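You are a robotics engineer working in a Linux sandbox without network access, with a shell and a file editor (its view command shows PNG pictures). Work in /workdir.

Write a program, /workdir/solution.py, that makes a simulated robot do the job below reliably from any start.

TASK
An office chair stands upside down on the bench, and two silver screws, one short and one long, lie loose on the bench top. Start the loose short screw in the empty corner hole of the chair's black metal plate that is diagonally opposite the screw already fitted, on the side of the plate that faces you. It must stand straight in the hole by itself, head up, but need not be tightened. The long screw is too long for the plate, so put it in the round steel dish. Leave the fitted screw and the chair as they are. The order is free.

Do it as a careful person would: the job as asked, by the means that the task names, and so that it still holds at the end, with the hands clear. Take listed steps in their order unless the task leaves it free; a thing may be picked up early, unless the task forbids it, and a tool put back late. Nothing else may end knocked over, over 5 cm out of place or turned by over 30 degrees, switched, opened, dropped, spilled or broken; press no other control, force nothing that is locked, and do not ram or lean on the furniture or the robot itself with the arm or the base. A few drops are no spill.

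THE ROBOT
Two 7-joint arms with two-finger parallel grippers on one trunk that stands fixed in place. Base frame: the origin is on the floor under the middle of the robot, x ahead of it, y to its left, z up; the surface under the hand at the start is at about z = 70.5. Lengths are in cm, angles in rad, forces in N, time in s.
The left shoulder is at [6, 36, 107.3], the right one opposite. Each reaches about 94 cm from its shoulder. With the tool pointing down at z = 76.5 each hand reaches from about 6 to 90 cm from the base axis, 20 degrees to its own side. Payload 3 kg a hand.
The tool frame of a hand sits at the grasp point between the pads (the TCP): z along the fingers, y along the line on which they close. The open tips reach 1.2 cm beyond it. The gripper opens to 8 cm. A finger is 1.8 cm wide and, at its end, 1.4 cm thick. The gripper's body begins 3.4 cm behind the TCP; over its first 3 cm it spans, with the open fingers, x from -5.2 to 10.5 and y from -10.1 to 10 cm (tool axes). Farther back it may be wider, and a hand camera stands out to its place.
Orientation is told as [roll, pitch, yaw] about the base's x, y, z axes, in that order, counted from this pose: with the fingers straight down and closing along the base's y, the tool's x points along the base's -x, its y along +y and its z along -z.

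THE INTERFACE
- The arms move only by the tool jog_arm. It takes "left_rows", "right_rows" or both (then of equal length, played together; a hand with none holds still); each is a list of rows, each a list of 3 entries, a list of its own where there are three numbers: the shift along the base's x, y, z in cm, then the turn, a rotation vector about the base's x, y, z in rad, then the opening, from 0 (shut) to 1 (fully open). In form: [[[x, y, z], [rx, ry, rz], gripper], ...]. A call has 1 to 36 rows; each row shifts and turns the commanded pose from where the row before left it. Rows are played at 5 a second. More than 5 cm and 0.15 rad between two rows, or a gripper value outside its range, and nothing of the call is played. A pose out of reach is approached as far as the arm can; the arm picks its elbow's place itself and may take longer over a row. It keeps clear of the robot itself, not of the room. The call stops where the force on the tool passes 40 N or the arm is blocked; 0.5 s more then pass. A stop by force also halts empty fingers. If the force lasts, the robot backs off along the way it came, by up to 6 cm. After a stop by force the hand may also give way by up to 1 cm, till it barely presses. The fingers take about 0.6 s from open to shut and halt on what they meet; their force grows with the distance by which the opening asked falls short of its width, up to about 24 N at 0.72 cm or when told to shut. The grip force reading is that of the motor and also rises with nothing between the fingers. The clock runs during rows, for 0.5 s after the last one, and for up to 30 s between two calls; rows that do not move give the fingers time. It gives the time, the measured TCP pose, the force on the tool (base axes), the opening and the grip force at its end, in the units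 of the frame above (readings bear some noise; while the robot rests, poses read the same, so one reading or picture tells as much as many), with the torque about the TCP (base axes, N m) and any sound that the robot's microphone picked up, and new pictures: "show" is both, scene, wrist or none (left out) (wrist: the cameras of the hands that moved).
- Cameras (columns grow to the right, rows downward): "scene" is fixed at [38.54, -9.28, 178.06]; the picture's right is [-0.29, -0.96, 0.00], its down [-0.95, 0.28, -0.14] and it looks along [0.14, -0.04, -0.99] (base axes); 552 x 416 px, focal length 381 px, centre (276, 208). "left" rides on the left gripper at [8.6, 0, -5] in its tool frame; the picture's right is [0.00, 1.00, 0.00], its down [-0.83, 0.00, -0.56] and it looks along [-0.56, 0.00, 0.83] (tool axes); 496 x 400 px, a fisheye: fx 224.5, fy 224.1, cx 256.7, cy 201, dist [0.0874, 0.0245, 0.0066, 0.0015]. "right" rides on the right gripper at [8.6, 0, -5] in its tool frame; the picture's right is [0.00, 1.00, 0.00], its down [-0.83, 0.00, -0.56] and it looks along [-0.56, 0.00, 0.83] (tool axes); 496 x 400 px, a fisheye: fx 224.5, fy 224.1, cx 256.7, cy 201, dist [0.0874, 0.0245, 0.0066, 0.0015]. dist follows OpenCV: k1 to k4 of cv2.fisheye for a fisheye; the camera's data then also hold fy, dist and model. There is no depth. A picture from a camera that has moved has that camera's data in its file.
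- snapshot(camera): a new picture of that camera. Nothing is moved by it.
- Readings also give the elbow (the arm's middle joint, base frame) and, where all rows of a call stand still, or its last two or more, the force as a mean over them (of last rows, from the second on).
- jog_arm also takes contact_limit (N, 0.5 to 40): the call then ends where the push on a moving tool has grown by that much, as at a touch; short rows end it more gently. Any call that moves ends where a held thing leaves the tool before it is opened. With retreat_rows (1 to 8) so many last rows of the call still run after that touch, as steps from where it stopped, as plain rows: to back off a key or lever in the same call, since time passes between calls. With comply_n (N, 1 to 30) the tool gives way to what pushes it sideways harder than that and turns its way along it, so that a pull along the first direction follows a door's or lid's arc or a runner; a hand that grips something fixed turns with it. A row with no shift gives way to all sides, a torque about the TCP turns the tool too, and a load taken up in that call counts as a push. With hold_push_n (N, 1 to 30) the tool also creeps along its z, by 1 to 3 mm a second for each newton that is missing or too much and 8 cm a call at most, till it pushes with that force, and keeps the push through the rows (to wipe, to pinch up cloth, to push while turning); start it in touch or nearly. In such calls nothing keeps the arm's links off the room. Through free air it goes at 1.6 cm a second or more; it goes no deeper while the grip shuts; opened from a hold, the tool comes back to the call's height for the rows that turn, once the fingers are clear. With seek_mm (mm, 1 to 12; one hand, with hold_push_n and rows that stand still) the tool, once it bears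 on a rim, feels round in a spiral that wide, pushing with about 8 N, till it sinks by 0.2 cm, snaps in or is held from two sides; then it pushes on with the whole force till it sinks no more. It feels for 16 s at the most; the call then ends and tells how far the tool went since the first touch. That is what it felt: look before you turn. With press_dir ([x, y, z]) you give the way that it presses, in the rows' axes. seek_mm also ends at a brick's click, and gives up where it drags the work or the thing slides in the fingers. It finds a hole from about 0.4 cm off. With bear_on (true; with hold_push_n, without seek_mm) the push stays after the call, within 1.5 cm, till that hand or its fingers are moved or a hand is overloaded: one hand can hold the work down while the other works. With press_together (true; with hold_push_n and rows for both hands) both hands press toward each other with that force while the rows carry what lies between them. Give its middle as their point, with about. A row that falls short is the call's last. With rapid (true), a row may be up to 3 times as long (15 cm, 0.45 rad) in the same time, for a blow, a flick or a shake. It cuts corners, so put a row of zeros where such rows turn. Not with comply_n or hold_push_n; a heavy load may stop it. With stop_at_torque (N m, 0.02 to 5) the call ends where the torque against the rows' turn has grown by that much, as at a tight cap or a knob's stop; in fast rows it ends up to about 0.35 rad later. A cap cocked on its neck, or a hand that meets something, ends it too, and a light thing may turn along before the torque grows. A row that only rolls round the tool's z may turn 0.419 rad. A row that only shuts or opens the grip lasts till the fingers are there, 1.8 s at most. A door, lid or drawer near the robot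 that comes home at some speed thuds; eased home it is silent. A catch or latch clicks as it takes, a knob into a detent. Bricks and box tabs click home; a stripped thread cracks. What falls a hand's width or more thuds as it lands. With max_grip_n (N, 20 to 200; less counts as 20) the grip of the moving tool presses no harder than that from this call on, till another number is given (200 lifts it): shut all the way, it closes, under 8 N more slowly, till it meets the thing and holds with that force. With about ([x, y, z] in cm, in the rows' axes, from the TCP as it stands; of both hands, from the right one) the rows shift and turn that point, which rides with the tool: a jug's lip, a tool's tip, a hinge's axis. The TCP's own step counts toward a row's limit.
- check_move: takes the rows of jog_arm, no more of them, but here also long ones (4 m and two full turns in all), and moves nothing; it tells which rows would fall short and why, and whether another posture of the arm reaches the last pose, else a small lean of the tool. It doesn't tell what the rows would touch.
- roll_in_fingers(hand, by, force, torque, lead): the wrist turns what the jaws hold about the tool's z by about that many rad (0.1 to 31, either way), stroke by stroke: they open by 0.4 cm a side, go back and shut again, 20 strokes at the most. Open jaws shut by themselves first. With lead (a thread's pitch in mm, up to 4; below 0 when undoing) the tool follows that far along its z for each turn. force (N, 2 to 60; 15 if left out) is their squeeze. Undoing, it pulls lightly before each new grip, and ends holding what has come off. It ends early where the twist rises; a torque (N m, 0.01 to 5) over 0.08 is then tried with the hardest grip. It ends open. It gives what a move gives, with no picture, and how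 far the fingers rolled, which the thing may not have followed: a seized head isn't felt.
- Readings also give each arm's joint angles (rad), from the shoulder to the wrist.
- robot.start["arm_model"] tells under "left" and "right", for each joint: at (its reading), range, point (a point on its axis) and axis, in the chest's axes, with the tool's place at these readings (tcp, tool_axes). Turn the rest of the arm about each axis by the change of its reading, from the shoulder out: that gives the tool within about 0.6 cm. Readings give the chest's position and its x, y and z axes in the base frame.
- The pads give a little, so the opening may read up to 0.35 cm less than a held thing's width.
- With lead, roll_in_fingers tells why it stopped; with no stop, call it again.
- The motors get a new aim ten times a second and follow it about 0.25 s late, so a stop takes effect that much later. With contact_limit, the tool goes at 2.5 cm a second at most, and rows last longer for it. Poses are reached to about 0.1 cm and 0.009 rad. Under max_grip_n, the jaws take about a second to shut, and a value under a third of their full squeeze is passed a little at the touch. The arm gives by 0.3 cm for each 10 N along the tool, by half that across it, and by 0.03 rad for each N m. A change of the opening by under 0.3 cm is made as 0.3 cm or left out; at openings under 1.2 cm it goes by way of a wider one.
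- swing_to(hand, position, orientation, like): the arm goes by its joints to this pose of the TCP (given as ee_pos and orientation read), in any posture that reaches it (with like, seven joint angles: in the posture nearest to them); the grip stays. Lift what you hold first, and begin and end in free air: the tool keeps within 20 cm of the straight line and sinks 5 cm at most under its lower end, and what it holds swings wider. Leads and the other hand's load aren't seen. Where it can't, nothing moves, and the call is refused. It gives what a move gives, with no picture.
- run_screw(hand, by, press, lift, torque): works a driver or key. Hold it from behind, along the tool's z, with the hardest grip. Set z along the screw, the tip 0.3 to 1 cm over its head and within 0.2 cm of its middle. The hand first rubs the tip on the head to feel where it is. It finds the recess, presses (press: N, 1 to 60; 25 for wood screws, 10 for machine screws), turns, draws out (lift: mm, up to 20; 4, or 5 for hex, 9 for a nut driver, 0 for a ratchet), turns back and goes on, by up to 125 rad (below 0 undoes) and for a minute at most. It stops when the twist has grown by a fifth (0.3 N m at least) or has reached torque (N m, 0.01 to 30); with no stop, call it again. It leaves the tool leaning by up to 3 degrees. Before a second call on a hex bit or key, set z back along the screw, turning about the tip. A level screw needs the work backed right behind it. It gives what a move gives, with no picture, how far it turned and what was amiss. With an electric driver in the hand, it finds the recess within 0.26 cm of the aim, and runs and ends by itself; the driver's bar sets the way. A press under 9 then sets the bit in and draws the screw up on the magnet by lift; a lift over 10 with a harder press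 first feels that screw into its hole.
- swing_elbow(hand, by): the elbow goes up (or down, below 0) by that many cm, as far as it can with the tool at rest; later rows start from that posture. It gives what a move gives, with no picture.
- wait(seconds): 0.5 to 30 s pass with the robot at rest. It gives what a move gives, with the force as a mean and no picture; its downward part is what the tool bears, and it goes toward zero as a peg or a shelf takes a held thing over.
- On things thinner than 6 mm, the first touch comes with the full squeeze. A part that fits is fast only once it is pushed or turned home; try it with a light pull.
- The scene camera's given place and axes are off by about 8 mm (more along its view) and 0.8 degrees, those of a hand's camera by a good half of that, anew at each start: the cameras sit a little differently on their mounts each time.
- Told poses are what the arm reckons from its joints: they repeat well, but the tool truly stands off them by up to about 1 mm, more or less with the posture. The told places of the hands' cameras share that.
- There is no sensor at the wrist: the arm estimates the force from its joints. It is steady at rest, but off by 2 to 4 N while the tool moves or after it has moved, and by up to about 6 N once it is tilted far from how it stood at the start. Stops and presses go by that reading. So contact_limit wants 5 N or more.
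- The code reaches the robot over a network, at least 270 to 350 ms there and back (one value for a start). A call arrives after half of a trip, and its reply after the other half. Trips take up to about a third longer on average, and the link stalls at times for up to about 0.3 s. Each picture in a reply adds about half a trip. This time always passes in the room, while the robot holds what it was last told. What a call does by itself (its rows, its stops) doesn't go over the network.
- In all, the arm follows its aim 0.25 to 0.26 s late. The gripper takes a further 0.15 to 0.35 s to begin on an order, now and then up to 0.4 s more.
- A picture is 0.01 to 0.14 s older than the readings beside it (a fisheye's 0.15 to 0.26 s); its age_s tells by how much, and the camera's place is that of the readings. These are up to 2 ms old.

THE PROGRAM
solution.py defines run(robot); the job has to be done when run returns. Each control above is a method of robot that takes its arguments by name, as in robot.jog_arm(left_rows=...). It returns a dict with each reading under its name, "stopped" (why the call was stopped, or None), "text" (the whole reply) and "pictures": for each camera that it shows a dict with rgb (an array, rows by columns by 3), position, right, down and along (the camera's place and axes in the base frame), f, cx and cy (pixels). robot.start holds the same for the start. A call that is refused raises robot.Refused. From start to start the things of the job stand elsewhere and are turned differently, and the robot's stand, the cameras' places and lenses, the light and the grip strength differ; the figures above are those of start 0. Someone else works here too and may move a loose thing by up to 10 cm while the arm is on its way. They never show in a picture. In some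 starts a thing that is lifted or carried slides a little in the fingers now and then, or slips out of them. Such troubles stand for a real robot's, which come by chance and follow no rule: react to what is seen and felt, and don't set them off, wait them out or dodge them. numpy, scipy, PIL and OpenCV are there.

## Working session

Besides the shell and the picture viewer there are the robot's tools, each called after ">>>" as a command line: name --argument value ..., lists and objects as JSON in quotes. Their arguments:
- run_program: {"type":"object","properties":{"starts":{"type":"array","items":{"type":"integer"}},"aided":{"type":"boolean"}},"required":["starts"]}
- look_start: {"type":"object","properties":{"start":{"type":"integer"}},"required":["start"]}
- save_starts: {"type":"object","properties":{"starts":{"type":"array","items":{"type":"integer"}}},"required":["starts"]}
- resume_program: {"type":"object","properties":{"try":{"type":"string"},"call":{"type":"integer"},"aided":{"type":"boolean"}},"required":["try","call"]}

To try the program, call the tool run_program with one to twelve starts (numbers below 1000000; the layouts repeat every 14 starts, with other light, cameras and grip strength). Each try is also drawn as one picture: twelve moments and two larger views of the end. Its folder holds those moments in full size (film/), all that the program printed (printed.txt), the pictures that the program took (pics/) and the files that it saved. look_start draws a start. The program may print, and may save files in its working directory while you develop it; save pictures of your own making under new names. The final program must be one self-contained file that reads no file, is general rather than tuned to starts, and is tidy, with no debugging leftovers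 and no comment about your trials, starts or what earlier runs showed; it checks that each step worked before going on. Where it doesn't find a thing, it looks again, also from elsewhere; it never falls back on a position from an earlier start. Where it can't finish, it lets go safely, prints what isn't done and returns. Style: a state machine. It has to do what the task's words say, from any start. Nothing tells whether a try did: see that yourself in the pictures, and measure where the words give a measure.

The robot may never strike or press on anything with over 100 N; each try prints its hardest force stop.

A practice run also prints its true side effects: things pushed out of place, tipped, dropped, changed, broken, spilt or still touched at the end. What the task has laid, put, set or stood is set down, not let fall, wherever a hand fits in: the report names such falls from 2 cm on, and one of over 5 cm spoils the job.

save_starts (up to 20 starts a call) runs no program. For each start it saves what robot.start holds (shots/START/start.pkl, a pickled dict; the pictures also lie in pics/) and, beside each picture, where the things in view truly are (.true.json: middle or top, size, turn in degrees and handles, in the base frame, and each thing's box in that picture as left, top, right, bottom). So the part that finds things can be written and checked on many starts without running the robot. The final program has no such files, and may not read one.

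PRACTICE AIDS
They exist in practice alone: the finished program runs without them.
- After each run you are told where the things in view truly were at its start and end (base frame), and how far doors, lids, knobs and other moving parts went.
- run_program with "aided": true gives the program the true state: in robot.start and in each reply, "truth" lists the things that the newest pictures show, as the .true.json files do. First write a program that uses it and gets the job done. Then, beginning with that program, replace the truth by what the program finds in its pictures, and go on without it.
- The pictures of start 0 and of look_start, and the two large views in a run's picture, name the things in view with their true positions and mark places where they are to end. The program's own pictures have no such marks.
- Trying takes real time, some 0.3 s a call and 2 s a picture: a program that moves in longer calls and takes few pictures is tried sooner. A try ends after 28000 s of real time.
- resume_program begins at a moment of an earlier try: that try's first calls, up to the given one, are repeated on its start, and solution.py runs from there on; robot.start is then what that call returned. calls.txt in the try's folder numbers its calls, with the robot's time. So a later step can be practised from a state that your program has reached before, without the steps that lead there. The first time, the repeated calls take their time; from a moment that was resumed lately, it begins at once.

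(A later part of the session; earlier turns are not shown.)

View /tmp/final_heads.png

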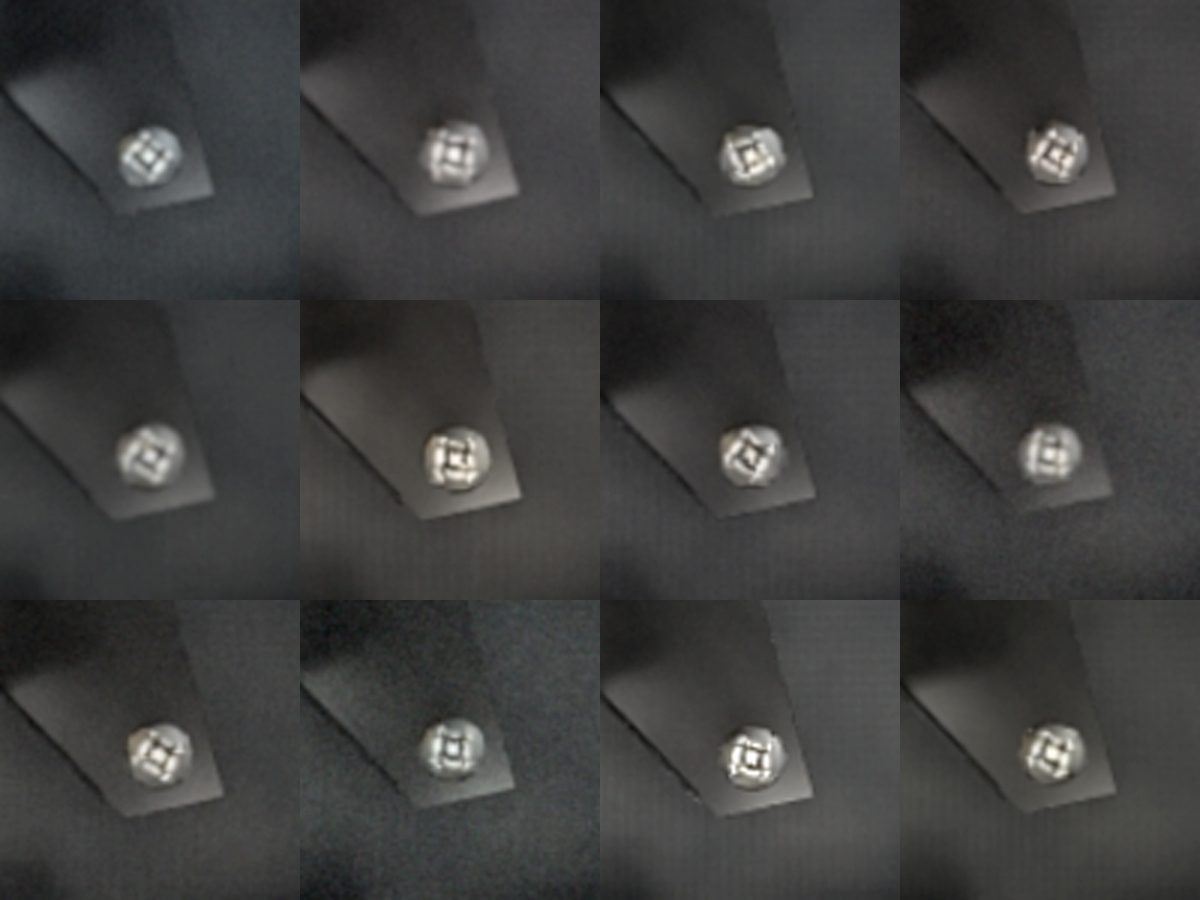

